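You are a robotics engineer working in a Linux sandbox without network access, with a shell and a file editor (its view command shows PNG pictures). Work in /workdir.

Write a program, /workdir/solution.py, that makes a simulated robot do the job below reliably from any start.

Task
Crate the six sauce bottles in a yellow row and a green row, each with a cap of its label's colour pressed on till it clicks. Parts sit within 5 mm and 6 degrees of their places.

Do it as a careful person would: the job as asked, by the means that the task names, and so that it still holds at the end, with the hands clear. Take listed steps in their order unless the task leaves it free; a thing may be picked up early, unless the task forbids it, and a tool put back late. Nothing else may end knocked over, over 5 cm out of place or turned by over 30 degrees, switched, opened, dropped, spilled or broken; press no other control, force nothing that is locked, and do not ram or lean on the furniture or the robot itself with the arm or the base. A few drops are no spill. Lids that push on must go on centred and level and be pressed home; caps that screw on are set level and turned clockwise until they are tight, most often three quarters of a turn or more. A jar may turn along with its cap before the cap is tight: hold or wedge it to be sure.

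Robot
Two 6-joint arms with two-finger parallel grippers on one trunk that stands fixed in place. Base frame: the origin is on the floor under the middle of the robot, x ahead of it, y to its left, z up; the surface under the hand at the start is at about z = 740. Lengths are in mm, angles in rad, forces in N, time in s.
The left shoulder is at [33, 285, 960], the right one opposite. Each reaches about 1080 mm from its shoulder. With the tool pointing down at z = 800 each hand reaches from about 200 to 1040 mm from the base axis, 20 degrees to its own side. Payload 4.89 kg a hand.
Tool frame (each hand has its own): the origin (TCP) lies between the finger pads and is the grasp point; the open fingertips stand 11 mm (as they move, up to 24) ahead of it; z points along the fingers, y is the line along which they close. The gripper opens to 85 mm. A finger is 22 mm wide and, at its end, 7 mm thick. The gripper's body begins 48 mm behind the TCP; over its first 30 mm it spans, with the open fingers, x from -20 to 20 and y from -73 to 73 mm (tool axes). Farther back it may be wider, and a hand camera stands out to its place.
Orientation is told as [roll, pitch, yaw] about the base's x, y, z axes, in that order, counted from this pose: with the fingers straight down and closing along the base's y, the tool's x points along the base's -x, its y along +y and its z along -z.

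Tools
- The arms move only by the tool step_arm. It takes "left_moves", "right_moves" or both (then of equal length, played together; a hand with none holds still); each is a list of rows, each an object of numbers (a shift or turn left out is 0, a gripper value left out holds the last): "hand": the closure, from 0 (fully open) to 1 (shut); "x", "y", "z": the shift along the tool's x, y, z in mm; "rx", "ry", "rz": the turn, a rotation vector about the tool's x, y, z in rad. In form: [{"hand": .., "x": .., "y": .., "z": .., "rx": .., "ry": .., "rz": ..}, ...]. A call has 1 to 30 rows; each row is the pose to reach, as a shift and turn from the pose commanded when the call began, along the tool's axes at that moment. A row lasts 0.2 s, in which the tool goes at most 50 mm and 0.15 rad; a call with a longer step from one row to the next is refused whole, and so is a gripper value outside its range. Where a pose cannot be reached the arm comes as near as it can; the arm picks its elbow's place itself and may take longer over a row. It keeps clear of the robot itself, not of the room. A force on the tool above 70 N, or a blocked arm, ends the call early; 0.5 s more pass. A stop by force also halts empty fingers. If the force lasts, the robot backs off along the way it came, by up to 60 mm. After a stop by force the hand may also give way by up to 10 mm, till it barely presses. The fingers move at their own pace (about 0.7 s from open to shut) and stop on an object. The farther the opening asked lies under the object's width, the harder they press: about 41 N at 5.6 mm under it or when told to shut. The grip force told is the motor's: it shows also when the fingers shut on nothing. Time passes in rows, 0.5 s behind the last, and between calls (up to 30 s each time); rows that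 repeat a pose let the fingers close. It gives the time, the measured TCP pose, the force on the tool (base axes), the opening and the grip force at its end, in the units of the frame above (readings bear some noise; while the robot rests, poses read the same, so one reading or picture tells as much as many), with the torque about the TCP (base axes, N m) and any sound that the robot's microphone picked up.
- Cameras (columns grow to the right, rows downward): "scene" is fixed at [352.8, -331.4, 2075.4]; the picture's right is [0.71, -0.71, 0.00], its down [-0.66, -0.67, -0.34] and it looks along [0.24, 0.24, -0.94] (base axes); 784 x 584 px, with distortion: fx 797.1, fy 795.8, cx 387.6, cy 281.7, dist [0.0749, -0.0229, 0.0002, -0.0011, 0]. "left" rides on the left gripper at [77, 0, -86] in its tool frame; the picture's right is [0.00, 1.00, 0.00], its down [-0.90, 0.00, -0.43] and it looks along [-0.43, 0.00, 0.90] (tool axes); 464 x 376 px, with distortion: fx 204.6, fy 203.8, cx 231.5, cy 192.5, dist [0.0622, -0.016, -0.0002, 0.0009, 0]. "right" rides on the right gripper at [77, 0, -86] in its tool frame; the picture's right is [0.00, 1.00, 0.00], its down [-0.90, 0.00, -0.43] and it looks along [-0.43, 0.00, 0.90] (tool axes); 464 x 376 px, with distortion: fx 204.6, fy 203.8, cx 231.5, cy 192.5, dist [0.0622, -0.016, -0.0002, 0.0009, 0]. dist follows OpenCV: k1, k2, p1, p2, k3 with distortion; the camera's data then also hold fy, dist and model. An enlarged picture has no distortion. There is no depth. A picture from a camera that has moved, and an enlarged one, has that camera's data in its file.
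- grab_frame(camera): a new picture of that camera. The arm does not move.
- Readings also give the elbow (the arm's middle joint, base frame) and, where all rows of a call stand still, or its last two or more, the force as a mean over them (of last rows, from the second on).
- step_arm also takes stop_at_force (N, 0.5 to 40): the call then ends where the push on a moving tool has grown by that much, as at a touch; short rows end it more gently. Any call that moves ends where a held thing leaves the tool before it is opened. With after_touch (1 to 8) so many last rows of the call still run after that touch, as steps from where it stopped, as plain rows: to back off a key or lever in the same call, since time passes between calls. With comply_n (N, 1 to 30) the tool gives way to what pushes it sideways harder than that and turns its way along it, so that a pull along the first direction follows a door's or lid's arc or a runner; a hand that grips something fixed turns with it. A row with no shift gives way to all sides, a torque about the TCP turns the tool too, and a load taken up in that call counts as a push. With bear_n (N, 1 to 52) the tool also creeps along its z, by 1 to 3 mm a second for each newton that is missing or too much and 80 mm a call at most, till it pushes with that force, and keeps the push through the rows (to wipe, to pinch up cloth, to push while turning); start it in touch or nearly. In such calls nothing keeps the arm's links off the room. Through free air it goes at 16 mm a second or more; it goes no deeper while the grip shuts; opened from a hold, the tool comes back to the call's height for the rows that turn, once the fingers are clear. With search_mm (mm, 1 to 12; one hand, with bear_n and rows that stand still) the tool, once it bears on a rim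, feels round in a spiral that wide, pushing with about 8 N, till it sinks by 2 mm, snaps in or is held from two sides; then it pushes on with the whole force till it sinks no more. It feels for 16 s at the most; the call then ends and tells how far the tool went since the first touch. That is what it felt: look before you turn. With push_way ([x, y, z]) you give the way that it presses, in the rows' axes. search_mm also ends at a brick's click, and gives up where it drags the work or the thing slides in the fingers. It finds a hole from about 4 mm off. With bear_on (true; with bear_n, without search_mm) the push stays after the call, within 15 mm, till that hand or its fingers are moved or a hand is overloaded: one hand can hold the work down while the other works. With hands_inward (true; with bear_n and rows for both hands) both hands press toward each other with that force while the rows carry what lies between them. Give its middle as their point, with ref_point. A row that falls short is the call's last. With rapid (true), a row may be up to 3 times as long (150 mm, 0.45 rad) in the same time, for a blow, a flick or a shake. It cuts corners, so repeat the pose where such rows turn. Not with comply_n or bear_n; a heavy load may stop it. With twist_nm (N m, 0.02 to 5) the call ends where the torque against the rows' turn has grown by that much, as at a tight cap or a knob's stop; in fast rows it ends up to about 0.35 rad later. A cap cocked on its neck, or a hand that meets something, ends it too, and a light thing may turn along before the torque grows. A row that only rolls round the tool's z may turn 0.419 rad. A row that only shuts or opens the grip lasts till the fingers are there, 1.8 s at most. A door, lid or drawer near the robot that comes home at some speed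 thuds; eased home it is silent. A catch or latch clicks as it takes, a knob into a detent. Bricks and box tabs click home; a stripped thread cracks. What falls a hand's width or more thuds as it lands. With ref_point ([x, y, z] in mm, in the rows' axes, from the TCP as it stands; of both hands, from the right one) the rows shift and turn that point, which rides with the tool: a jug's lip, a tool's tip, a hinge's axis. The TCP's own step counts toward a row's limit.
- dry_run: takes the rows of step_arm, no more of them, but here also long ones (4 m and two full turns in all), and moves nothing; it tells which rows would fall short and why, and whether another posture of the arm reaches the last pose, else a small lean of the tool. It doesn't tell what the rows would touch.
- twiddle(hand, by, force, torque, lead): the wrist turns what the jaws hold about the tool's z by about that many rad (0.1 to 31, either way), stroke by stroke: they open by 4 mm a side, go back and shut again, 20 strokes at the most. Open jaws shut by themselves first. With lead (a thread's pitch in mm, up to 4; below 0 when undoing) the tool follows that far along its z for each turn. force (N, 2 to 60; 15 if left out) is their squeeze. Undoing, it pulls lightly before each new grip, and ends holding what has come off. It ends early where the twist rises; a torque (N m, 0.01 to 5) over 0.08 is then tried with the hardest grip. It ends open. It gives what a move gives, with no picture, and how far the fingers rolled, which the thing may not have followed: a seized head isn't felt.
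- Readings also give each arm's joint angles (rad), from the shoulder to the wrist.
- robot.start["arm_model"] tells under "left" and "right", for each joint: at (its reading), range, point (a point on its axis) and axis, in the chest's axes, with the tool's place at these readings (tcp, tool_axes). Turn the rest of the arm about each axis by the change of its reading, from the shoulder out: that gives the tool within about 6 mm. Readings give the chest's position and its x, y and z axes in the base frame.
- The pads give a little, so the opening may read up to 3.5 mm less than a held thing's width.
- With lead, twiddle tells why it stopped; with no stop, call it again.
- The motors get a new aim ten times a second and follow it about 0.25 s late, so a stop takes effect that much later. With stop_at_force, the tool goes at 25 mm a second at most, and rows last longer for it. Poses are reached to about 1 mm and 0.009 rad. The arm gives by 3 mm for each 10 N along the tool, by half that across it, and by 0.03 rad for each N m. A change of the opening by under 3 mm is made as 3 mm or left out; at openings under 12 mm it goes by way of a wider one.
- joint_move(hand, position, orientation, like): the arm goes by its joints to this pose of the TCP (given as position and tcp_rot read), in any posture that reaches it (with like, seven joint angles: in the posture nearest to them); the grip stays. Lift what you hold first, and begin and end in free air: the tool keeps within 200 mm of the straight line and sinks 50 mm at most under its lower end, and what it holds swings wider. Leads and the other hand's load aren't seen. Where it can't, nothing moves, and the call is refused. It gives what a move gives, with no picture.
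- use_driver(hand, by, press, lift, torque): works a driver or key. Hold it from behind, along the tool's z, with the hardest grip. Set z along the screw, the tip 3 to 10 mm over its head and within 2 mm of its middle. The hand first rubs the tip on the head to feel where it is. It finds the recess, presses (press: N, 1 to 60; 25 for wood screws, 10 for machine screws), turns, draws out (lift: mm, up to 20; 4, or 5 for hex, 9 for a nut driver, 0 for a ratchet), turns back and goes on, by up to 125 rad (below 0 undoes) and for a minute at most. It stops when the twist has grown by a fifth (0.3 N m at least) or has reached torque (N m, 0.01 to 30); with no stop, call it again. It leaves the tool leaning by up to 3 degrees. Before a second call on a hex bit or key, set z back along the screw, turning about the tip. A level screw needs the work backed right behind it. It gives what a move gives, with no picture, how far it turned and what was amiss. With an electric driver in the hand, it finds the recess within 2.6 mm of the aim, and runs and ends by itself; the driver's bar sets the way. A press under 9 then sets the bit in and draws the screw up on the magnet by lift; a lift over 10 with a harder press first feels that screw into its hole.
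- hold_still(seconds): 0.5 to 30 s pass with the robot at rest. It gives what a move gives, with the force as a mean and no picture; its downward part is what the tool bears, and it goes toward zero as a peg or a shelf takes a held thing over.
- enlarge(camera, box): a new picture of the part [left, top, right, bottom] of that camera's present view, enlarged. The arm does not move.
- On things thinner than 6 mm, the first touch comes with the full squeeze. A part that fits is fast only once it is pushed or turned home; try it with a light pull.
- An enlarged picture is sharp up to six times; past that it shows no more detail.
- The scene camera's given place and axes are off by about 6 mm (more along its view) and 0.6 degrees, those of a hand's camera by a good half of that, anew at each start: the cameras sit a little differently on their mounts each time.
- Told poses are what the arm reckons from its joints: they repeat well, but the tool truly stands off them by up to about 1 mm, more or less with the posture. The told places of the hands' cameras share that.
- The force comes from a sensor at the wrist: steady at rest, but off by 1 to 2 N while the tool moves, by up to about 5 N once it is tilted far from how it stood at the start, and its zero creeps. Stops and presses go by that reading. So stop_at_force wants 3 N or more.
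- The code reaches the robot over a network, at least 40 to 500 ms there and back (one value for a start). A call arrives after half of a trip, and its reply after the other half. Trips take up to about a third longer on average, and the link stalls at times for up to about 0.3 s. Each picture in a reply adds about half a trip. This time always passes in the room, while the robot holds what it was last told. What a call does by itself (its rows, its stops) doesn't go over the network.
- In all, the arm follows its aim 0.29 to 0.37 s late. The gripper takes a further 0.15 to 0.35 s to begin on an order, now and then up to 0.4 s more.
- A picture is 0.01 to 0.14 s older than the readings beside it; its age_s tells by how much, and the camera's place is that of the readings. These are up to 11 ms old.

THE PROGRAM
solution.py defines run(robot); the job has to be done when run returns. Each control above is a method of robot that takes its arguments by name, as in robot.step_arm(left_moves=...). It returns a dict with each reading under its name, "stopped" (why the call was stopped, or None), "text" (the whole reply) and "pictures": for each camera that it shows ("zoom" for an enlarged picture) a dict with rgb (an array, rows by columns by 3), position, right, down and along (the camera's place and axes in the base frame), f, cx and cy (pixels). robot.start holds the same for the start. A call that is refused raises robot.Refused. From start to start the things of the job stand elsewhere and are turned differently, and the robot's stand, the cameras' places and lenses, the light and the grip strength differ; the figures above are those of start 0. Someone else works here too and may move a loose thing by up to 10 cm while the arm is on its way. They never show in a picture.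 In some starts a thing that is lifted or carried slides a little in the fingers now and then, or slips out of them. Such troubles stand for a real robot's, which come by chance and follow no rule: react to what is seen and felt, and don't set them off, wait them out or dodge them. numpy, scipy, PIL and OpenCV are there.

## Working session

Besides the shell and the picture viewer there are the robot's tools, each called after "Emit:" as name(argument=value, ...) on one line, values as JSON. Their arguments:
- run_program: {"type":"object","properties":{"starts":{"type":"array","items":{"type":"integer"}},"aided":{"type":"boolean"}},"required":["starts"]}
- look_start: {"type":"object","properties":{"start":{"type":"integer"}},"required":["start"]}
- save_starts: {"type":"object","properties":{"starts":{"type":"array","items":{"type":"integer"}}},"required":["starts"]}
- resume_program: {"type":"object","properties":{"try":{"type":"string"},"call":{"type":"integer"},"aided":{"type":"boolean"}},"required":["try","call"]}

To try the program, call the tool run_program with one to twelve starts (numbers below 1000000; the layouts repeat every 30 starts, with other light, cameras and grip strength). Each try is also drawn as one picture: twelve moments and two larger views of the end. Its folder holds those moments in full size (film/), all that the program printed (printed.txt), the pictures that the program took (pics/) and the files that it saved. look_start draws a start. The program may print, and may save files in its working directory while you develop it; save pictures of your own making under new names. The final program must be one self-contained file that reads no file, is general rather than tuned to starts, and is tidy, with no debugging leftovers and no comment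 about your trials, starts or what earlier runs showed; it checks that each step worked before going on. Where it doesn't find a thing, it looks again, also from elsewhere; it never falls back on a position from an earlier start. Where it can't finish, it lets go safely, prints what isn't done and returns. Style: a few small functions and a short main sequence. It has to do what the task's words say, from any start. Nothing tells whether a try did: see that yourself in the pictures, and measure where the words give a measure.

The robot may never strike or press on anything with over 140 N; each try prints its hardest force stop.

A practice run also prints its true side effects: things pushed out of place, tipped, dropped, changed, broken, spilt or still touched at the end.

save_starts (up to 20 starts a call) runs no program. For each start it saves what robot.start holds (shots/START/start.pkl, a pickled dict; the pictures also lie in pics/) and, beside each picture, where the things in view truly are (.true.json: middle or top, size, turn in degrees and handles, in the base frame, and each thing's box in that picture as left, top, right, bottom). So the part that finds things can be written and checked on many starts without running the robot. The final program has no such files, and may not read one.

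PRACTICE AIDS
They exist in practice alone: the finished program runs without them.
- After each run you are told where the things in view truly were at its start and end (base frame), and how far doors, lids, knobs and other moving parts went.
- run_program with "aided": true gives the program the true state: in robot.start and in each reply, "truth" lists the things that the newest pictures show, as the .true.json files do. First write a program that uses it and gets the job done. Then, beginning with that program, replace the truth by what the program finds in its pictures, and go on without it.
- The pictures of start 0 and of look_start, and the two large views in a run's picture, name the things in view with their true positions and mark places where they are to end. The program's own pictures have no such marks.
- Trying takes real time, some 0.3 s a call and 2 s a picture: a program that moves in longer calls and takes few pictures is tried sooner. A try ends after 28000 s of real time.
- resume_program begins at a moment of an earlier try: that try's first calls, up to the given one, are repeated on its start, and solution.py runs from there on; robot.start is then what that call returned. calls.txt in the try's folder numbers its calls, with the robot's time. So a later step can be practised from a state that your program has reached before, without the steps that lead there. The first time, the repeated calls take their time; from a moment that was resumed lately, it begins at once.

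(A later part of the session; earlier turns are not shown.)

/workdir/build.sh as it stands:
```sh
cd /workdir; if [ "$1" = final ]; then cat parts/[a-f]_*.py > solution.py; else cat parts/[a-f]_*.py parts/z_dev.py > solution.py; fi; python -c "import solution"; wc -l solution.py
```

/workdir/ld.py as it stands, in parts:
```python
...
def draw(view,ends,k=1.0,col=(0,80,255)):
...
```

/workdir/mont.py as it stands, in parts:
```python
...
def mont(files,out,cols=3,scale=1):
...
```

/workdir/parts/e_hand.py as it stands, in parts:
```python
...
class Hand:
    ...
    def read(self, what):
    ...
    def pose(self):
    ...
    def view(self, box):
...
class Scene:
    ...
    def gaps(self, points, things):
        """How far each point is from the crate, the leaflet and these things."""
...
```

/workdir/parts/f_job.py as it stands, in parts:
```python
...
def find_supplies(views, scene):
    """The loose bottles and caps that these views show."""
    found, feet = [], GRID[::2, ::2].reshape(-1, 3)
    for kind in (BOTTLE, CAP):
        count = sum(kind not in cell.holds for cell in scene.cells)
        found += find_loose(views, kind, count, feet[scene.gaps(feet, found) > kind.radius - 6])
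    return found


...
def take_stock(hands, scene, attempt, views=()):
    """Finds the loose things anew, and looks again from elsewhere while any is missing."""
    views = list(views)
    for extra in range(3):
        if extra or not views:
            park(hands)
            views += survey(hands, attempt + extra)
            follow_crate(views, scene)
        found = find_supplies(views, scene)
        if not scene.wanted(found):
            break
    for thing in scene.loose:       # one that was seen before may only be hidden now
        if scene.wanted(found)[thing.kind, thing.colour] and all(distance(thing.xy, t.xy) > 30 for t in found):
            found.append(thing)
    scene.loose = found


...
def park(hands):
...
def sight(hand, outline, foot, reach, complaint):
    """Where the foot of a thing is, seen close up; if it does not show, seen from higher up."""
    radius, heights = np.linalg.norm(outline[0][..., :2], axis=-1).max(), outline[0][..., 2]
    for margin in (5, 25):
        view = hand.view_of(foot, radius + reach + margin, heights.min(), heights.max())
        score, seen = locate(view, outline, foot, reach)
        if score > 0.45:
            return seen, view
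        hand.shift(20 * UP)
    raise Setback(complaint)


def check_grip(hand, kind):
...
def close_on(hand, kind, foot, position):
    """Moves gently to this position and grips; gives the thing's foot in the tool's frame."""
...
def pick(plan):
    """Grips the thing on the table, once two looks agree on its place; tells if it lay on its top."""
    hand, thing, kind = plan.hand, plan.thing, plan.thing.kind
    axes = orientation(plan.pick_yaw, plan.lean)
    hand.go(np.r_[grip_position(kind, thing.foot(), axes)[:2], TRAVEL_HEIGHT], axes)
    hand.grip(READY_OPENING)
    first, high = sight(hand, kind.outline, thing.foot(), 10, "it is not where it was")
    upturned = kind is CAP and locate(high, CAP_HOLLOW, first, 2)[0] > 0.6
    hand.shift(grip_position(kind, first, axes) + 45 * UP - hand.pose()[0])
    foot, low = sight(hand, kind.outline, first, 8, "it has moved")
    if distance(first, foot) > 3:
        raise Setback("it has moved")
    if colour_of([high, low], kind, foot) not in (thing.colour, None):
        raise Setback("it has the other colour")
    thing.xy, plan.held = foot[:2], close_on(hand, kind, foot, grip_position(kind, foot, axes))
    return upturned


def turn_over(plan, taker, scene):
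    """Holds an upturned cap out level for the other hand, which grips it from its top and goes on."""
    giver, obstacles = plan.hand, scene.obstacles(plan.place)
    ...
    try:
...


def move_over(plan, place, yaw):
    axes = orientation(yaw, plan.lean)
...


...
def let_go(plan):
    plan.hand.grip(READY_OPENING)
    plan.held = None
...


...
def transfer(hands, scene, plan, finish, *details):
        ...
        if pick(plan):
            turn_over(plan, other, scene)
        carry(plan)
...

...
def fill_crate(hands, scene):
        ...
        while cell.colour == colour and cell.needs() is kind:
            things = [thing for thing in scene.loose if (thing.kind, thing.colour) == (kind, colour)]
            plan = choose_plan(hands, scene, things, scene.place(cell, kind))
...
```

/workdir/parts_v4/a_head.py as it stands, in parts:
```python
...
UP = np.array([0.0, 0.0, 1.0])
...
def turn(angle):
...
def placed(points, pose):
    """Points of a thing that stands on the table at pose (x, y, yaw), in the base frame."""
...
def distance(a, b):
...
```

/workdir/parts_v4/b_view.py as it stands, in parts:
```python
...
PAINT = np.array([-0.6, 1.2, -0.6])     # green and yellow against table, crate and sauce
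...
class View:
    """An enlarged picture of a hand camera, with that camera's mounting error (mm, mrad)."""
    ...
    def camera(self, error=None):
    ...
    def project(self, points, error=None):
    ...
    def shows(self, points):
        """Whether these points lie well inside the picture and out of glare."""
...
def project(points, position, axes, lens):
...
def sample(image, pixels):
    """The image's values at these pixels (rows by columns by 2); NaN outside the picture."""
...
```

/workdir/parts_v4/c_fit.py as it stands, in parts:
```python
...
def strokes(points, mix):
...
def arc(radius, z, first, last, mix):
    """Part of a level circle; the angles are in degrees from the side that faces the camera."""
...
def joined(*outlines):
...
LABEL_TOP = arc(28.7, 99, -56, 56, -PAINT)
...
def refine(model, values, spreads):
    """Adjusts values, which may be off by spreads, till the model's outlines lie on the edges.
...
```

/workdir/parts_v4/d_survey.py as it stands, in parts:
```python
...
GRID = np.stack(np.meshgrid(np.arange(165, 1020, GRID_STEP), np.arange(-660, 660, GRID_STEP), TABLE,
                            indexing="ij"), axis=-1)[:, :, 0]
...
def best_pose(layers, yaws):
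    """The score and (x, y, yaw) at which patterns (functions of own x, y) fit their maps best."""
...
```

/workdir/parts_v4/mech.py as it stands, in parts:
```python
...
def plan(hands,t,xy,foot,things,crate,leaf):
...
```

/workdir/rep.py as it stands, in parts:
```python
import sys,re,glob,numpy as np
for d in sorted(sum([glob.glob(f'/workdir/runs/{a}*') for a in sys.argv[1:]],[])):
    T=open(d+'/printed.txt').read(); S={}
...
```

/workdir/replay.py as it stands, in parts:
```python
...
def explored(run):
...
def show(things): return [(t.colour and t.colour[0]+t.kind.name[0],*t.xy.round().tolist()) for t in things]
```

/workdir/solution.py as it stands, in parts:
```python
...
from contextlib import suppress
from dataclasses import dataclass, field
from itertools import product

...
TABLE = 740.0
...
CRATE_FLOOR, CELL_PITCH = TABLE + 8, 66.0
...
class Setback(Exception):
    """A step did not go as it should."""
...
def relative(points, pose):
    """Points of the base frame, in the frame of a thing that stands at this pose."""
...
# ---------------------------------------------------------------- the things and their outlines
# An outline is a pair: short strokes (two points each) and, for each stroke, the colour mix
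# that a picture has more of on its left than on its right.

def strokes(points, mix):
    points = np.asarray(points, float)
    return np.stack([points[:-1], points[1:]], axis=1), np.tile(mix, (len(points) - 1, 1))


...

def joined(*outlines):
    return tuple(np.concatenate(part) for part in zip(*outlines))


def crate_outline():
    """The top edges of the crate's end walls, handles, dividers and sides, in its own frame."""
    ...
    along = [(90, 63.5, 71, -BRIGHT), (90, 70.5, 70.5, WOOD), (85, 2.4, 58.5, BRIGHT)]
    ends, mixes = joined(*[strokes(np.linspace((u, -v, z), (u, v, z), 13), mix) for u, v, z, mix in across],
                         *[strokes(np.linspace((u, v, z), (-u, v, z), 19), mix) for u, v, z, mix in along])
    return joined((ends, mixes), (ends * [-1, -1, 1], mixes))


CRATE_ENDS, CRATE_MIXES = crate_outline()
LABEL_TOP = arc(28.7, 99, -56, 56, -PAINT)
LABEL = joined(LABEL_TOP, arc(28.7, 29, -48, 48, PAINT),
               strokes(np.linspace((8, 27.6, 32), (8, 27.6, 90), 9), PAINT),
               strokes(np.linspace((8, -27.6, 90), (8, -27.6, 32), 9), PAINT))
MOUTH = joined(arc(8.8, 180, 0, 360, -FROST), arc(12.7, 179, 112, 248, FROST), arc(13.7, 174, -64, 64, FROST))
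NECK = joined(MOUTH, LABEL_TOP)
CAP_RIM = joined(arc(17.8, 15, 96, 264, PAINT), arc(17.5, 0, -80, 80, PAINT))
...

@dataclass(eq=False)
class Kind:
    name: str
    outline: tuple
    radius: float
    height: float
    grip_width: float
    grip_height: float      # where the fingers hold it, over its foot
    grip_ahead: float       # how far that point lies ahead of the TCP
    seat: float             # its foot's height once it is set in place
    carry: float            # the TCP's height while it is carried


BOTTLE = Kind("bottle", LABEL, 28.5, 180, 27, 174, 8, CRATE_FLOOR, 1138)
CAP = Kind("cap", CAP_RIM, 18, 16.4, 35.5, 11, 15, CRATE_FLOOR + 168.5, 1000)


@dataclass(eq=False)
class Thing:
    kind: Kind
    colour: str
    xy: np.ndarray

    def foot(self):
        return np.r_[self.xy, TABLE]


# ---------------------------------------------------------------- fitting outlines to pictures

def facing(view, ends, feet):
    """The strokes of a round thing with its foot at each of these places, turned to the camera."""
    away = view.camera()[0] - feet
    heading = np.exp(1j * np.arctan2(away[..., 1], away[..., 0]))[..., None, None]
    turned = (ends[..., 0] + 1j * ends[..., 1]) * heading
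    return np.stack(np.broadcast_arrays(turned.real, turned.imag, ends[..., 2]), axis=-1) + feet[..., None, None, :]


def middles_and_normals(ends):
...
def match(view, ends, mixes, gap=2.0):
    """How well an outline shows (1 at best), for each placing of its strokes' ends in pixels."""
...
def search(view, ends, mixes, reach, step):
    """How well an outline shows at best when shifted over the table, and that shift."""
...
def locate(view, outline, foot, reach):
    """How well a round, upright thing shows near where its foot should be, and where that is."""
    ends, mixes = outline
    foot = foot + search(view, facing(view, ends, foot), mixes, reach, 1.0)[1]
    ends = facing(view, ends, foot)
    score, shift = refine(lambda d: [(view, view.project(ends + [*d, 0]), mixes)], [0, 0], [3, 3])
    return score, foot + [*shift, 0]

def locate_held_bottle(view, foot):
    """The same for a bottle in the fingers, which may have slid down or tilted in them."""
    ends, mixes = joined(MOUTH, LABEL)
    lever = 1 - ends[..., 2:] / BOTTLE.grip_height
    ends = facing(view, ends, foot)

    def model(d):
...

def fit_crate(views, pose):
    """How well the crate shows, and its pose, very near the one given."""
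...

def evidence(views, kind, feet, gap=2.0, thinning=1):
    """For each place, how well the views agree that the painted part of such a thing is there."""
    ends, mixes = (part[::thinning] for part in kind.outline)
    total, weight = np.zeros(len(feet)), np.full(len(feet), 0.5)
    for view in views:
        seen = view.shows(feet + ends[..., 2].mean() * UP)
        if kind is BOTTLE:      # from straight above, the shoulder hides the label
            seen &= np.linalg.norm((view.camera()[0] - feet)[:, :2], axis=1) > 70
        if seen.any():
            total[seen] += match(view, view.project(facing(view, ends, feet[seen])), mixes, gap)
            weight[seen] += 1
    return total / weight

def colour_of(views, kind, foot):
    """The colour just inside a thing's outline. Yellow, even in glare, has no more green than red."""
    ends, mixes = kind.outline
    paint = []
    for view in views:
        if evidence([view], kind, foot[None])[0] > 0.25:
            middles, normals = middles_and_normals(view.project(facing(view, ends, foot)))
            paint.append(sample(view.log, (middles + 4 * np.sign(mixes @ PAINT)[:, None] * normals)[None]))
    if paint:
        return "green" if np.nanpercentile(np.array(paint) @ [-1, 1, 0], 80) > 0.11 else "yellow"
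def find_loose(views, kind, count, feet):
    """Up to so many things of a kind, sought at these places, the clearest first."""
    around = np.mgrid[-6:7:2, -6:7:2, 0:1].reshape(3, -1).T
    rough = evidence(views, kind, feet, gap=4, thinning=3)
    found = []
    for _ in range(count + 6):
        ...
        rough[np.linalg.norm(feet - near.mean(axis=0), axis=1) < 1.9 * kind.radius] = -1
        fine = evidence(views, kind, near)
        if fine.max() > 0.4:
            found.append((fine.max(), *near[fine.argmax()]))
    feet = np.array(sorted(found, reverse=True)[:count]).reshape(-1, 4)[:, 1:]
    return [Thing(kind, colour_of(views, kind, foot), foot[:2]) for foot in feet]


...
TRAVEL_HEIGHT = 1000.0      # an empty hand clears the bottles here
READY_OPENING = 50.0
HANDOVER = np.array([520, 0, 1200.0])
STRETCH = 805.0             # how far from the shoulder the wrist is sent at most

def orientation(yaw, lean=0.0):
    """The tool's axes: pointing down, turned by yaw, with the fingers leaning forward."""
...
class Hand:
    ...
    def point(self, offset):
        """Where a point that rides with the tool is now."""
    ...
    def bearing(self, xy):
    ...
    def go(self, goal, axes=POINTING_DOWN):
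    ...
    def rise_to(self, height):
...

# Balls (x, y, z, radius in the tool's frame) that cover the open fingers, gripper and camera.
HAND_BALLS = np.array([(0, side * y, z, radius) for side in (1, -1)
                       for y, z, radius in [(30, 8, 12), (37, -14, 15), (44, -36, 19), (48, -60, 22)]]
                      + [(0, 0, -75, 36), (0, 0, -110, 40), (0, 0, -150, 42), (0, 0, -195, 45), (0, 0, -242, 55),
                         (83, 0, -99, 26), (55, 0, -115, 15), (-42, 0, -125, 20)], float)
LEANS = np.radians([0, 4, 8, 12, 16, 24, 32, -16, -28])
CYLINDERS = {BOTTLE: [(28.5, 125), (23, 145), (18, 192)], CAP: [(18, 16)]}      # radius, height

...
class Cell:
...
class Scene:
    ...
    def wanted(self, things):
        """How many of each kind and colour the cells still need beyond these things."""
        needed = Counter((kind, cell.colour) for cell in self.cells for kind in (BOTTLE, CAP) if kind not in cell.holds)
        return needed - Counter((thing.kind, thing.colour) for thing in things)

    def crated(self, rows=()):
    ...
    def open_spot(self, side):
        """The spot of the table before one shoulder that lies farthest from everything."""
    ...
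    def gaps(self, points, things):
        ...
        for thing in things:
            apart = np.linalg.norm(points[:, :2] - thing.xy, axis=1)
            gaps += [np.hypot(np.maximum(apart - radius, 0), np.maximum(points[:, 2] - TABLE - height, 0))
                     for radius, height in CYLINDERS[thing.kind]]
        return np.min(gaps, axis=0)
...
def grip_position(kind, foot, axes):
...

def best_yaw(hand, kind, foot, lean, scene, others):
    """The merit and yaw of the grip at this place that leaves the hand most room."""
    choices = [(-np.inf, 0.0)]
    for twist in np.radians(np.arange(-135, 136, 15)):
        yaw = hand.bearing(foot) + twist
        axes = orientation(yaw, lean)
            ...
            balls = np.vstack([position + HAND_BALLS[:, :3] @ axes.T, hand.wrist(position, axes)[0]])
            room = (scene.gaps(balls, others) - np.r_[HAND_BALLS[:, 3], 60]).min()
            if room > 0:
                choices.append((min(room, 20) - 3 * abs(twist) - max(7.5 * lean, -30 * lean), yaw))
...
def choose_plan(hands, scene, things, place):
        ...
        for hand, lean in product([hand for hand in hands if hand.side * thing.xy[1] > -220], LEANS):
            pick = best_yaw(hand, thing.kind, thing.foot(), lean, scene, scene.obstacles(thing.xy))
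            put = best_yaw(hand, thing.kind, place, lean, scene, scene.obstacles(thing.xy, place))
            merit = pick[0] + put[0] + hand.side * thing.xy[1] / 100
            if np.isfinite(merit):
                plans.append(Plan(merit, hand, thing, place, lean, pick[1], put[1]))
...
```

View /workdir/v/m.png

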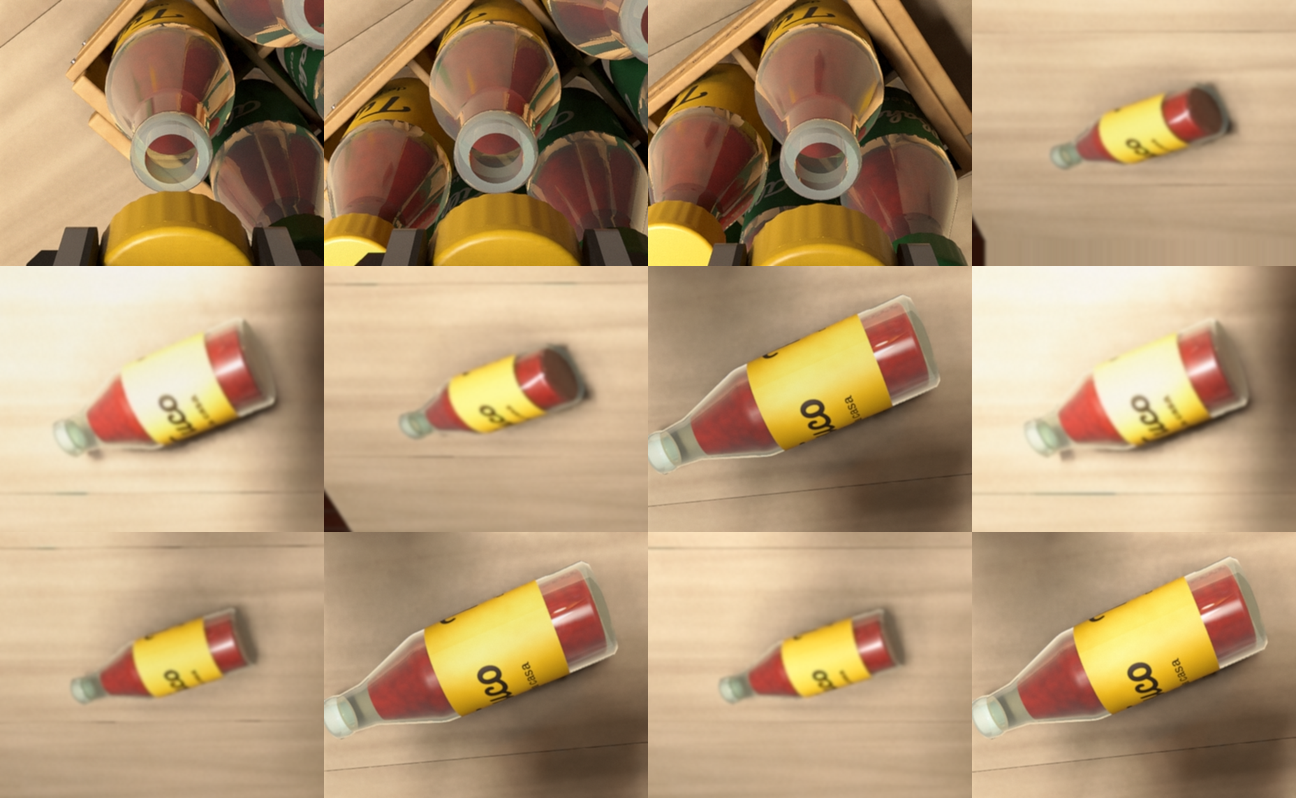

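```bash
cd /workdir; cat > fall.py <<'EOF'
exec(open('replay.py').read())
def facing(view, ends, feet, axes=np.eye(3)):
    away = (view.camera()[0] - feet) @ axes
    heading = np.exp(1j * np.arctan2(away[..., 1], away[..., 0]))[..., None, None]
    turned = (ends[..., 0] + 1j * ends[..., 1]) * heading
    return np.stack(np.broadcast_arrays(turned.real, turned.imag, ends[..., 2]), axis=-1) @ axes.T + feet[..., None, None, :]
def sides(low, high, mix):
    points = np.linspace(low, high, 7)
    return joined(strokes(points, mix), strokes(points[::-1] * [1, -1, 1], mix))
FLANK = joined(LABEL_TOP, arc(28.7, 29, -48, 48, PAINT), sides((3, 28.5, 32), (3, 28.5, 96), PAINT),
               sides((2, 24, 8), (2, 24, 27), -PAINT), sides((2, 24, 102), (1, 12, 136), -PAINT))
LAID = Rotation.from_euler("y", 90, degrees=True).as_matrix()
def lying(view, pose):
    return view.project(facing(view, FLANK[0] - 70 * UP, placed([0, 0, 28.5], pose), turn(pose[2]) @ LAID))
def fit_fallen(views, pose):
    return refine(lambda p: [(view, lying(view, p), FLANK[1]) for view in views], pose, [5, 5, 0.1])
def surveys(Z):
    "groups of 16 survey pictures"
    out=[];cur=[]
    for p in Z:
        if abs(p['f']-365)<25 and p['position'][2]>1200: cur.append(p)
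        else: cur=[]
        if len(cur)==16: out.append(cur); cur=[]
    return out
EOF
cat > t_m.py <<'EOF'
exec(open('fall.py').read())
Z,err,sc=explored('030_start149'); ims=[]
for p in Z:
    n=int(p['file'].split('/')[-1][:3])
    if n in (263,369,227,216,245):
        v=View(p,err[1]); best=max((fit_fallen([v],[623+20*-np.cos(a),-493-20*np.sin(a),a]) for a in np.radians(np.arange(-180,180,10))),key=lambda r:r[0])
        print(n,best[0].round(2),best[1].round(2), (best[1][:2]+20*np.array([np.cos(best[1][2]),np.sin(best[1][2])])).round(1))
        im=draw(v,lying(v,best[1]),2)
        c=lying(v,best[1]).mean((0,1))*2
        ims.append(cv2.resize(cv2.getRectSubPix(im,(928,760) if p['f']>500 else (420,344),tuple(map(float,c))),(620,508)))
f=sorted(glob.glob('runs/030_start152/film/*.png'))[-2]; im=np.array(Image.open(f).convert('RGB')); print(f,im.shape)
ims.append(cv2.resize(im[90:230,240:410],(620,508),interpolation=cv2.INTER_CUBIC))
mont(ims,'v/m.png',3,0.75)
print(len(surveys(Z)))
EOF
python t_m.py
```

```text
216 0.72 [ 616.45 -475.03   -1.28] [ 622.2 -494.2]
227 0.88 [ 616.78 -475.51   -1.28] [ 622.6 -494.6]
245 0.76 [ 616.97 -475.51   -1.26] [ 623.1 -494.6]
263 0.86 [ 617.46 -475.36   -1.25] [ 623.7 -494.4]
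369 0.86 [ 617.57 -475.37   -1.25] [ 623.9 -494.3]
runs/030_start152/film/10_482s.png (400, 640, 3)
16
```

View /workdir/v/m.png

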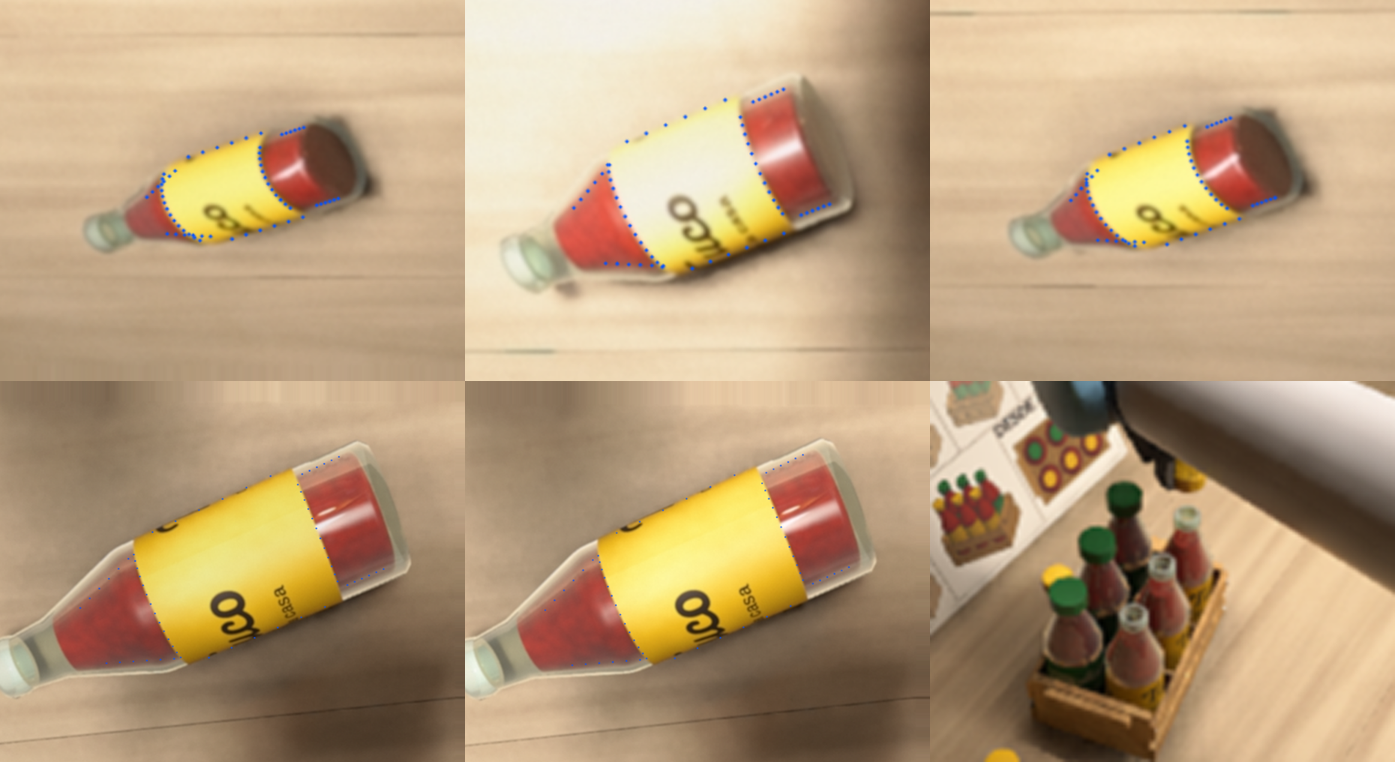

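```bash
cd /workdir; nproc; sed -i 's/sides((2, 24, 8), (2, 24, 27), -PAINT), sides((2, 24, 102), (1, 12, 136), -PAINT))/sides((2, 22, 8), (2, 22, 27), -PAINT), sides((2, 22, 102), (1, 11, 136), -PAINT))/' fall.py; cat >> fall.py <<'EOF'
def relief(views, mix, height, blur=6):
    maps = []
    for view in views:
        level = view.log @ np.float32(mix)
        detail = np.tanh((level - cv2.GaussianBlur(level, (0, 0), blur)) / 0.1)
        maps.append(sample(detail, view.project(GRID + height * UP)))
    return np.nansum(maps, axis=0) / (np.isfinite(maps).sum(axis=0) + 1)
def find_fallen(views, scene, blur=6, h=40):
    def paint(u, v):
        label, sauce = (abs(u + 6) < 35) & (abs(v) < 28), (u > -62) & (u < 68) & (abs(v) < np.minimum(22, 32 - u / 3))
        return np.select([label, sauce], [1, -2])
    off = scene.gaps(GRID.reshape(-1, 3), []).reshape(GRID.shape[:2]) > 0
    s, pose = best_pose([(relief(views, PAINT, h, blur) * off, paint)], np.radians(np.arange(-180, 180, 6)))
    near = [v for v in views if v.shows(placed([[-70, 0, 28], [70, 0, 28]], pose)).all()]
    return (s, *fit_fallen(near, pose), pose, len(near)) if near else (s, 0, pose, pose, 0)
EOF
cat > ev_fall.py <<'EOF'
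exec(open('fall.py').read())
cv2.setNumThreads(1)
def one(run):
    try: Z,err,sc=explored(run)
    except Exception as e: return run+' '+repr(e)
    out=''
    for k,S in enumerate(surveys(Z)[:5]):
        views=[View(p,err[(i//2)%2]) for i,p in enumerate(S)]
        out+='%s %d '%(run,k)
        for blur in (6,20):
            t=time.time(); s,sc2,pose,rough,n=find_fallen(views,sc,blur)
            out+='| %.2f %.2f n%d %s '%(s,sc2,n,pose.round(1))+('d%.0f %.0f '%(distance(pose,rough),np.degrees(pose[2]-rough[2])))
        out+='\n'
    return out.rstrip()
from multiprocessing import Pool
R=[d[5:] for a in sys.argv[1:] for d in sorted(glob.glob(f'runs/{a}*'))]
with Pool(min(len(R),os.cpu_count())) as P:
    for o in P.imap(one,R): print(o,flush=True)
EOF
time OMP_NUM_THREADS=1 python ev_fall.py 030 017_start1
```

```text
2
030_start148 0 | 0.18 0.20 n3 [758.  216.3  -2.7] d3 -2 | 0.36 0.10 n3 [753.7 215.9   2.2] d3 3
030_start149 0 | 0.21 0.26 n2 [ 709.3 -482.7   -1.1] d4 -1 | 0.42 0.26 n2 [ 709.1 -482.4   -1.1] d1 -1 
030_start149 1 | 0.30 0.83 n3 [ 616.8 -475.6   -1.3] d7 -2 | 0.56 0.83 n3 [ 616.8 -475.6   -1.3] d7 -2 
030_start149 2 | 0.31 0.82 n2 [ 617.2 -475.3   -1.3] d8 -2 | 0.56 0.82 n2 [ 617.2 -475.3   -1.3] d8 -2 
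030_start149 3 | 0.30 0.83 n3 [ 616.9 -475.7   -1.3] d7 -2 | 0.55 0.83 n3 [ 616.9 -475.7   -1.3] d7 -2 
030_start149 4 | 0.31 0.82 n2 [ 617.3 -475.4   -1.3] d8 -2 | 0.56 0.82 n2 [ 617.3 -475.4   -1.3] d8 -2
030_start150 0 | 0.18 0.10 n4 [845.1 199.    0.3] d2 0 | 0.40 0.19 n4 [839.7 200.6   0.2] d3 0 
030_start150 1 | 0.10 0.04 n4 [831.2 145.9  -2. ] d3 -1 | 0.19 0.12 n5 [824.1  62.7   0.1] d8 4
030_start151 0 | 0.20 0.20 n4 [868.  234.2   0.3] d6 -2 | 0.45 0.20 n3 [867.3 231.9  -0. ] d3 -1
030_start152 0 | 0.16 0.21 n2 [781.  380.2   1.2] d4 2 | 0.33 0.32 n2 [514.4 477.2  -1.8] d1 0 
030_start152 1 | 0.16 0.21 n2 [781.4 380.2   1.2] d4 3 | 0.33 0.29 n2 [514.9 477.5  -1.8] d2 1
030_start153 0 | 0.18 0.18 n3 [747.5 266.2   0.8] d2 2 | 0.34 0.15 n3 [735.3 251.9  -2. ] d3 3
030_start154 0 | 0.20 0.21 n3 [840.8 395.4   0.2] d5 -2 | 0.44 0.20 n3 [840.5 392.3   0.2] d3 -2 
030_start154 1 | 0.20 0.24 n3 [840.2 395.8   0.2] d6 0 | 0.44 0.23 n3 [840.  395.7   0.2] d3 0 
030_start154 2 | 0.20 0.22 n3 [842.6 397.7   0.5] d4 2 | 0.44 0.20 n3 [840.1 392.7   0.2] d3 -1
030_start155 0 | 0.16 0.16 n7 [652.8 213.6   0.4] d1 -0 | 0.35 0.15 n7 [651.6 211.9   0.5] d2 3
030_start156 0 | 0.14 0.17 n3 [ 779.2 -323.    -1.2] d2 -1 | 0.31 0.06 n2 [722.8 329.1  -1.4] d3 -2
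030_start157 0 | 0.13 0.15 n4 [ 698.4 -177.7   -1. ] d4 -5 | 0.29 0.19 n7 [ 689.4 -163.6    2.2] d3 -4
030_start158 0 | 0.14 0.20 n7 [647.9 200.6  -3.1] d4 0 | 0.33 0.14 n3 [ 692.2 -219.9   -2.8] d5 7 
030_start158 1 | 0.14 0.19 n7 [648.  198.9  -3.2] d3 -2 | 0.33 0.19 n7 [648.  198.9  -3.2] d3 -2
030_start159 0 | 0.18 0.24 n5 [802.3 109.8   1. ] d2 1 | 0.39 0.20 n3 [ 797.6 -213.9   -3.1] d1 5 
030_start159 1 | 0.16 0.12 n3 [ 709.5 -249.1   -1.1] d3 -2 | 0.34 0.12 n5 [786.4 106.    2.5] d1 -1
017_start1 0 | 0.13 0.23 n5 [735.  118.   -2.9] d1 2 | 0.30 0.16 n4 [730.8 122.5   2.3] d3 -0 
017_start1 1 | 0.12 0.24 n4 [866.8 233.3  -0. ] d6 -0 | 0.29 0.24 n4 [866.8 233.3  -0. ] d6 -0 
017_start1 2 | 0.14 0.15 n5 [743.7 123.9   0.7] d2 1 | 0.33 0.14 n4 [740.9 112.   -0.8] d3 -2 
017_start1 3 | 0.33 0.83 n3 [ 530.1 -204.2    1.7] d3 0 | 0.66 0.83 n3 [ 530.1 -204.2    1.7] d3 0 
017_start1 4 | 0.34 0.82 n3 [ 530.2 -204.1    1.7] d4 0 | 0.66 0.82 n3 [ 530.2 -204.1    1.7] d4 0
real	0m42.426s
user	1m10.572s
sys	0m1.371s
```

```bash
cd /workdir; cp -r parts parts_v5; cat > edit6.py <<'EOF'
import glob
FILES=sorted(glob.glob('parts/[a-f]_*.py'))
def sub(a,b):
    hits=[f for f in FILES if a in open(f).read()]
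    assert len(hits)==1 and open(hits[0]).read().count(a)==1,(a,hits)
    t=open(hits[0]).read(); open(hits[0],'w').write(t.replace(a,b))
EOF
cat > e1.py <<'EOF'
exec(open('edit6.py').read())
sub('from dataclasses import dataclass, field\n','from dataclasses import dataclass, field, replace\n')
sub('''# An outline is a pair: short strokes (two points each) and, for each stroke, the colour mix
# that a picture has more of on its left than on its right.

def strokes(points, mix):
    points = np.asarray(points, float)
    return np.stack([points[:-1], points[1:]], axis=1), np.tile(mix, (len(points) - 1, 1))
''','''
@dataclass(eq=False)
class Outline:
    ends: np.ndarray        # short strokes, two points each
    mixes: np.ndarray       # for each, the colour mix that a picture has more of on its left than on its right
    axes: np.ndarray = field(default_factory=lambda: np.eye(3))     # the strokes' axes, in the base frame


def strokes(points, mix):
    points = np.asarray(points, float)
    return Outline(np.stack([points[:-1], points[1:]], axis=1), np.tile(mix, (len(points) - 1, 1)))
''')
sub('''def joined(*outlines):
    return tuple(np.concatenate(part) for part in zip(*outlines))
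''','''def sides(low, high, mix):
    """A line up one side of a round thing, and its mirror image down the other."""
    points = np.linspace(low, high, 9)
    return joined(strokes(points, mix), strokes(points[::-1] * [1, -1, 1], mix))


def joined(*parts):
    return Outline(np.concatenate([part.ends for part in parts]), np.concatenate([part.mixes for part in parts]))
''')
sub('''    ends, mixes = joined(*[strokes(np.linspace((u, -v, z), (u, v, z), 13), mix) for u, v, z, mix in across],
                         *[strokes(np.linspace((u, v, z), (-u, v, z), 19), mix) for u, v, z, mix in along])
    return joined((ends, mixes), (ends * [-1, -1, 1], mixes))


CRATE_ENDS, CRATE_MIXES = crate_outline()
LABEL_TOP = arc(28.7, 99, -56, 56, -PAINT)
LABEL = joined(LABEL_TOP, arc(28.7, 29, -48, 48, PAINT),
               strokes(np.linspace((8, 27.6, 32), (8, 27.6, 90), 9), PAINT),
               strokes(np.linspace((8, -27.6, 90), (8, -27.6, 32), 9), PAINT))
''','''    half = joined(*[strokes(np.linspace((u, -v, z), (u, v, z), 13), mix) for u, v, z, mix in across],
                  *[strokes(np.linspace((u, v, z), (-u, v, z), 19), mix) for u, v, z, mix in along])
    return joined(half, Outline(half.ends * [-1, -1, 1], half.mixes))


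CRATE = crate_outline()
LABEL_TOP = arc(28.7, 99, -56, 56, -PAINT)
LABEL = joined(LABEL_TOP, arc(28.7, 29, -48, 48, PAINT), sides((8, 27.6, 32), (8, 27.6, 90), PAINT))
FLANK = joined(LABEL, sides((2, 22, 8), (2, 22, 27), -PAINT), sides((2, 22, 102), (1, 11, 136), -PAINT))
''')
sub('''    outline: tuple
''','''    outline: Outline
''')
sub('''    carry: float            # the TCP's height while it is carried

''','''    carry: float            # the TCP's height while it is carried
    opening: float = 50     # of the fingers, before and after the grip
    span: tuple = (0, 0)    # how far it stretches back and ahead along its heading

''')
sub('''CAP = Kind("cap", CAP_RIM, 18, 16.4, 35.5, 11, 15, CRATE_FLOOR + 168.5, 1000)
''','''CAP = Kind("cap", CAP_RIM, 18, 16.4, 35.5, 11, 15, CRATE_FLOOR + 168.5, 1000)
# A bottle that lies on its side is reckoned from the point of its axis that is this far from its bottom.
BALANCE = 70.0
FALLEN = Kind("bottle", Outline(FLANK.ends - BALANCE * UP, FLANK.mixes), 28.5, 57, 57, 0, 8, CRATE_FLOOR, 1000,
              opening=74, span=(-50, 90))
''')
sub('''    xy: np.ndarray

    def foot(self):
        return np.r_[self.xy, TABLE]
''','''    xy: np.ndarray
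    heading: float = 0.0    # where a fallen bottle's neck points

    def foot(self):
        return np.r_[self.xy, TABLE + (FALLEN.radius if self.kind is FALLEN else 0)]

    def outline(self):
        tilt = np.pi / 2 if self.kind is FALLEN else 0
        return replace(self.kind.outline, axes=Rotation.from_euler("ZY", [self.heading, tilt]).as_matrix())
''')
sub('''def facing(view, ends, feet):
    """The strokes of a round thing with its foot at each of these places, turned to the camera."""
    away = view.camera()[0] - feet
    heading = np.exp(1j * np.arctan2(away[..., 1], away[..., 0]))[..., None, None]
    turned = (ends[..., 0] + 1j * ends[..., 1]) * heading
    return np.stack(np.broadcast_arrays(turned.real, turned.imag, ends[..., 2]), axis=-1) + feet[..., None, None, :]
''','''def facing(view, outline, feet):
    """The strokes of a round thing with its foot at each of these places, turned to the camera."""
    away = (view.camera()[0] - feet) @ outline.axes
    heading = np.exp(1j * np.arctan2(away[..., 1], away[..., 0]))[..., None, None]
    turned = (outline.ends[..., 0] + 1j * outline.ends[..., 1]) * heading
    ends = np.stack(np.broadcast_arrays(turned.real, turned.imag, outline.ends[..., 2]), axis=-1)
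    return np.tensordot(ends, outline.axes.T, 1) + feet[..., None, None, :]
''')
sub('''    """How well a round, upright thing shows near where its foot should be, and where that is."""
    ends, mixes = outline
    foot = foot + search(view, facing(view, ends, foot), mixes, reach, 1.0)[1]
    ends = facing(view, ends, foot)
    score, shift = refine(lambda d: [(view, view.project(ends + [*d, 0]), mixes)], [0, 0], [3, 3])
''','''    """How well a round thing shows near where its foot should be, and where that is."""
    foot = foot + search(view, facing(view, outline, foot), outline.mixes, reach, 1.0)[1]
    ends = facing(view, outline, foot)
    score, shift = refine(lambda d: [(view, view.project(ends + [*d, 0]), outline.mixes)], [0, 0], [3, 3])
''')
sub('''    ends, mixes = joined(MOUTH, LABEL)
    lever = 1 - ends[..., 2:] / BOTTLE.grip_height
    ends = facing(view, ends, foot)
''','''    outline = joined(MOUTH, LABEL)
    lever = 1 - outline.ends[..., 2:] / BOTTLE.grip_height
    ends, mixes = facing(view, outline, foot), outline.mixes
''')
sub('''def fit_crate(views, pose):''','''def fit_fallen(views, pose):
    """How well a fallen bottle shows, and its pose, very near the one given."""
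    def model(values):
        thing = Thing(FALLEN, "", values[:2], values[2])
        return [(view, view.project(facing(view, thing.outline(), thing.foot())), FLANK.mixes) for view in views]

    return refine(model, pose, [8, 8, 0.1])


def fit_crate(views, pose):''')
for f in FILES:
    t=open(f).read(); open(f,'w').write(t.replace('CRATE_ENDS','CRATE.ends').replace('CRATE_MIXES','CRATE.mixes'))
sub('''def evidence(views, kind, feet, gap=2.0, thinning=1):
    """For each place, how well the views agree that the painted part of such a thing is there."""
    ends, mixes = (part[::thinning] for part in kind.outline)
    total, weight = np.zeros(len(feet)), np.full(len(feet), 0.5)
    for view in views:
        seen = view.shows(feet + ends[..., 2].mean() * UP)
        if kind is BOTTLE:      # from straight above, the shoulder hides the label
            seen &= np.linalg.norm((view.camera()[0] - feet)[:, :2], axis=1) > 70
        if seen.any():
            total[seen] += match(view, view.project(facing(view, ends, feet[seen])), mixes, gap)
''','''def evidence(views, kind, outline, feet, gap=2.0):
    """For each place, how well the views agree that the painted part of such a thing is there."""
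    total, weight = np.zeros(len(feet)), np.full(len(feet), 0.5)
    for view in views:
        seen = view.shows(feet + outline.ends[..., 2].mean() * outline.axes[:, 2])
        if kind is BOTTLE:      # from straight above, the shoulder hides the label
            seen &= np.linalg.norm((view.camera()[0] - feet)[:, :2], axis=1) > 70
        if seen.any():
            total[seen] += match(view, view.project(facing(view, outline, feet[seen])), outline.mixes, gap)
''')
sub('''def colour_of(views, kind, foot):
    """The colour just inside a thing's outline. Yellow, even in glare, has no more green than red."""
    ends, mixes = kind.outline
    paint = []
    for view in views:
        if evidence([view], kind, foot[None])[0] > 0.25:
            middles, normals = middles_and_normals(view.project(facing(view, ends, foot)))
            paint.append(sample(view.log, (middles + 4 * np.sign(mixes @ PAINT)[:, None] * normals)[None]))
''','''def colour_of(views, thing):
    """The colour just inside a thing's outline. Yellow, even in glare, has no more green than red."""
    outline, foot, paint = thing.outline(), thing.foot(), []
    for view in views:
        if evidence([view], thing.kind, outline, foot[None])[0] > 0.25:
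            middles, normals = middles_and_normals(view.project(facing(view, outline, foot)))
            paint.append(sample(view.log, (middles + 4 * np.sign(outline.mixes @ PAINT)[:, None] * normals)[None]))
''')
sub('''    rough = evidence(views, kind, feet, gap=4, thinning=3)
''','''    rough = evidence(views, kind, Outline(kind.outline.ends[::3], kind.outline.mixes[::3]), feet, gap=4)
''')
sub('''        fine = evidence(views, kind, near)
        if fine.max() > 0.4:
            found.append((fine.max(), *near[fine.argmax()]))
    feet = np.array(sorted(found, reverse=True)[:count]).reshape(-1, 4)[:, 1:]
    return [Thing(kind, colour_of(views, kind, foot), foot[:2]) for foot in feet]
''','''        fine = evidence(views, kind, kind.outline, near)
        if fine.max() > 0.4:
            found.append((fine.max(), *near[fine.argmax(), :2]))
    return [Thing(kind, "", np.array(xy)) for _, *xy in sorted(found, reverse=True)[:count]]


def find_fallen(views, free):
    """The bottles that lie on the free part of the table: a label with sauce before and behind it."""
    def paint(u, v):
        label = (abs(u + 6) < 35) & (abs(v) < 28)
        sauce = (abs(u - 3) < 65) & (abs(v) < np.minimum(22, 32 - u / 3))
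        return np.select([label, sauce], [1, -2])

    found, flat = [], relief(views, PAINT, 40) * free
    for _ in range(4):
        pose = best_pose([(flat, paint)], np.radians(np.arange(-180, 180, 6)))[1]
        flat[np.linalg.norm(GRID[..., :2] - pose[:2], axis=-1) < 50] = 0
        near = [view for view in views if view.shows(placed([(-52, 0, 28), (45, 0, 28)], pose)).all()]
        score, pose = fit_fallen(near, pose) if near else (0, pose)
        if score > 0.5 and all(distance(pose, thing.xy) > 40 for thing in found):
            found.append(Thing(FALLEN, "", pose[:2], pose[2]))
    return found
''')
sub('''READY_OPENING = 50.0
HANDOVER = np.array([520, 0, 1200.0])
''','')
sub('''CAP: [(18, 16)]}      # radius, height''','''CAP: [(18, 16)], FALLEN: [(28.5, 57)]}      # radius, height''')
sub('''        needed = Counter((kind, cell.colour) for cell in self.cells for kind in (BOTTLE, CAP) if kind not in cell.holds)
        return needed - Counter((thing.kind, thing.colour) for thing in things)
''','''        needed = Counter((kind.name, cell.colour) for cell, kind in product(self.cells, (BOTTLE, CAP))
                         if kind not in cell.holds)
        return needed - Counter((thing.kind.name, thing.colour) for thing in things)
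''')
sub('''            apart = np.linalg.norm(points[:, :2] - thing.xy, axis=1)
            gaps += [np.hypot(np.maximum(apart - radius, 0), np.maximum(points[:, 2] - TABLE - height, 0))
''','''            u, v, z = relative(points, [*thing.xy, thing.heading]).T
            apart = np.hypot(u - np.clip(u, *thing.kind.span), v)
            gaps += [np.hypot(np.maximum(apart - radius, 0), np.maximum(z - height, 0))
''')
sub('''def best_yaw(hand, kind, foot, lean, scene, others):
    """The merit and yaw of the grip at this place that leaves the hand most room."""
    choices = [(-np.inf, 0.0)]
    for twist in np.radians(np.arange(-135, 136, 15)):
''','''def best_yaw(hand, kind, foot, lean, scene, others, heading=0.0):
    """The merit and yaw of the grip at this place that leaves the hand most room."""
    choices, twists = [(-np.inf, 0.0)], np.radians(np.arange(-135, 136, 15))
    if kind is FALLEN:      # it is gripped straight down and across its body
        across = (heading - hand.bearing(foot)) % np.pi - np.array([0, np.pi])
        twists = across[(abs(across) < twists[-1]) & (lean == 0)]
    for twist in twists:
''')
sub('''            room = (scene.gaps(balls, others) - np.r_[HAND_BALLS[:, 3], 60]).min()
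''','''            room = (scene.gaps(balls, others) - np.r_[HAND_BALLS[:, 3], 60]).min() - (kind.opening - 50) / 2
''')
sub('''that cover the open fingers, gripper and camera.''','''that cover the fingers (50 apart), gripper and camera.''')
sub('''            pick = best_yaw(hand, thing.kind, thing.foot(), lean, scene, scene.obstacles(thing.xy))
            put = best_yaw(hand, thing.kind, place, lean, scene, scene.obstacles(thing.xy, place))
            merit = pick[0] + put[0] + hand.side * thing.xy[1] / 100
''','''            pick = best_yaw(hand, thing.kind, thing.foot(), lean, scene, scene.obstacles(thing.xy), thing.heading)
            put = (0, 0)        # a fallen bottle is set in place by the other hand
            if thing.kind is not FALLEN:
                put = best_yaw(hand, thing.kind, place, lean, scene, scene.obstacles(thing.xy, place))
            merit = pick[0] + put[0] + hand.side * thing.xy[1] / 100
''')
sub('''    found, feet = [], GRID[::2, ::2].reshape(-1, 3)
    for kind in (BOTTLE, CAP):
        count = sum(kind not in cell.holds for cell in scene.cells)
        found += find_loose(views, kind, count, feet[scene.gaps(feet, found) > kind.radius - 6])
    return found
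''','''    found = find_fallen(views, scene.gaps(GRID.reshape(-1, 3), []).reshape(GRID.shape[:2]) > 0)
    feet = GRID[::2, ::2].reshape(-1, 3)
    for kind in (BOTTLE, CAP):
        count = sum(kind not in cell.holds for cell in scene.cells) - sum(t.kind.name == kind.name for t in found)
        found += find_loose(views, kind, max(count, 0), feet[scene.gaps(feet, found) > kind.radius - 6])
    return [replace(thing, colour=colour_of(views, thing)) for thing in found]
''')
sub('scene.wanted(found)[thing.kind, thing.colour]','scene.wanted(found)[thing.kind.name, thing.colour]')
sub('''    radius, heights = np.linalg.norm(outline[0][..., :2], axis=-1).max(), outline[0][..., 2]
''','''    ends = outline.ends @ outline.axes.T
    radius, heights = np.linalg.norm(ends[..., :2], axis=-1).max(), ends[..., 2]
''')
sub('''tells if it lay on its top."""''','''tells if it is not upright."""''')
sub('''    hand.grip(READY_OPENING)
    first, high = sight(hand, kind.outline, thing.foot(), 10, "it is not where it was")
''','''    hand.grip(kind.opening)
    first, high = sight(hand, thing.outline(), thing.foot(), 10, "it is not where it was")
''')
sub('''sight(hand, kind.outline, first, 8, "it has moved")''','''sight(hand, thing.outline(), first, 8, "it has moved")''')
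sub('''    if colour_of([high, low], kind, foot) not in (thing.colour, None):
        raise Setback("it has the other colour")
    thing.xy, plan.held = foot[:2], close_on(hand, kind, foot, grip_position(kind, foot, axes))
    return upturned
''','''    thing.xy = foot[:2]
    if colour_of([high, low], thing) not in (thing.colour, None):
        raise Setback("it has the other colour")
    plan.held = close_on(hand, kind, foot, grip_position(kind, foot, axes))
    return upturned or kind is FALLEN
''')
t=open('parts/f_job.py').read(); a=t.index('def turn_over'); b=t.index('def move_over')
open('parts/f_job.py','w').write(t[:a]+'''def hold_out(plan):
    """Holds an upturned cap out level, or a fallen bottle upright, between the arms.

    Gives where its foot is then, and the turn that sets the other hand before its top.
    """
    hand, kind, side = plan.hand, plan.thing.kind, plan.hand.side
    if kind is CAP:
        spot, giving = [520, 0, 1200], Rotation.from_euler("ZX", [35 * side, -90 * side], degrees=True)
        depth, taking = CAP.height, Rotation.from_euler("ZY", [-55 * side, 90], degrees=True)
    else:
        way = np.sign(np.cos(plan.thing.heading - plan.pick_yaw))
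        spot, giving = [500, 0, 1120], Rotation.from_euler("ZY", [-55 * side * way, -90 * way], degrees=True)
        depth, taking = BALANCE, Rotation.from_euler("Z", 35 * side, degrees=True)
    hand.park()
    check_grip(hand, kind)
    hand.go(spot, giving.as_matrix() @ orientation(0, plan.lean))
    check_grip(hand, kind)
    return hand.point(plan.held) - depth * taking.apply(UP), taking.as_matrix()


def hand_over(plan, taker, scene):
    """The other hand grips the held thing from its top and goes on with the plan."""
    giver, given, obstacles = plan.hand, plan.thing.kind, scene.obstacles(plan.place)
    kind = BOTTLE if given is FALLEN else given
    _, yaw, lean = max((*best_yaw(taker, kind, plan.place, lean, scene, obstacles), lean) for lean in LEANS)
    foot, taking = hold_out(plan)
    axes = taking @ orientation(0, lean)
    grip = kind.grip_height * taking @ UP - kind.grip_ahead * axes[:, 2]
    taker.grip(kind.opening)
    try:
        taker.go(foot + grip + 60 * taking @ UP, axes)
        if kind is BOTTLE:
            foot, _ = sight(taker, NECK, foot, 7, "it does not show in the other hand")
        plan.held = close_on(taker, kind, foot, foot + grip)
        plan.thing = Thing(kind, plan.thing.colour, scene.open_spot(taker.side)[:2])
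        plan.hand, plan.lean, plan.pick_yaw, plan.place_yaw = taker, lean, taker.bearing(plan.thing.xy), yaw
    finally:
        empty = giver if plan.hand is taker else taker
        empty.grip(given.opening)
        empty.shift(-80 * empty.pose()[1][:, 2])
        empty.park()
        plan.hand.park()


'''+t[b:])
sub('plan.hand.grip(READY_OPENING)','plan.hand.grip(plan.thing.kind.opening)')
sub('''    hand.grip(READY_OPENING)
    hand.rise_to(TRAVEL_HEIGHT)''','''    hand.grip(plan.thing.kind.opening)
    hand.rise_to(TRAVEL_HEIGHT)''')
sub('turn_over(plan, other, scene)','hand_over(plan, other, scene)')
sub('''if (thing.kind, thing.colour) == (kind, colour)]''','''if (thing.kind.name, thing.colour) == (kind.name, colour)]''')
EOF
python e1.py && sh build.sh && grep -n "READY_OPENING\|HANDOVER\|outline\[" solution.py; awk 'length>120' parts/[a-f]_*.py
cat > ev_same.py <<'EOF'
exec(open('replay.py').read())
import importlib.util
sp=importlib.util.spec_from_file_location('old','solution_v5.py'); old=importlib.util.module_from_spec(sp); sys.modules['old']=old; sp.loader.exec_module(old)
def surveys(Z):
    out=[];cur=[]
    for p in Z:
        if abs(p['f']-365)<25 and p['position'][2]>1200: cur.append(p)
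        else: cur=[]
        if len(cur)==16: out.append(cur); cur=[]
    return out
cv2.setNumThreads(1)
def one(run):
    Z,err,sc=explored(run); out=run
    o=old.Scene(sc.crate,sc.leaflet,[old.Cell(c.colour,c.offset) for c in sc.cells])
    for k,S in enumerate(surveys(Z)[:4]):
        views=[View(p,err[(i//2)%2]) for i,p in enumerate(S)]
        t=time.process_time(); new=find_supplies(views,sc); t=time.process_time()-t
        a,b=show(new),show(old.find_supplies(views,o))
        out+=' same(%.0fs)'%t if a==b else '\n   %d new %s old %s fallen %s'%(k,[x for x in a if x not in b],[x for x in b if x not in a],[(x.colour,x.xy.round(),round(x.heading,2)) for x in new if x.kind is FALLEN])
    return out
from multiprocessing import Pool
R=[d[5:] for a in sys.argv[1:] for d in sorted(glob.glob(f'runs/{a}*'))]
with Pool(2) as P:
    for o in P.imap(one,R): print(o,flush=True)
EOF
time OMP_NUM_THREADS=1 python ev_same.py 030 017_start1
```

```text
1104 solution.py
030_start148 same(2s)
030_start149 same(2s)
   1 new [('yb', 617.0, -475.0)] old [] fallen [('yellow', array([ 617., -475.]), np.float64(-1.27))]
   2 new [('yb', 617.0, -475.0)] old [] fallen [('yellow', array([ 617., -475.]), np.float64(-1.29))]
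   3 new [('yb', 617.0, -476.0)] old [] fallen [('yellow', array([ 617., -476.]), np.float64(-1.29))]
030_start150 same(2s) same(2s)
030_start151 same(2s)
030_start152 same(2s) same(2s)
030_start153 same(2s)
030_start154 same(2s) same(2s) same(2s)
030_start155 same(2s)
030_start156 same(2s)
030_start157 same(2s)
030_start158 same(2s) same(2s)
030_start159 same(2s) same(2s)
017_start1 same(2s) same(2s) same(2s)
   3 new [('yb', 530.0, -204.0)] old [('yb', 527.0, -216.0)] fallen [('yellow', array([ 530., -204.]), np.float64(1.68))]
real	1m16.767s
user	2m14.685s
sys	0m1.849s
```

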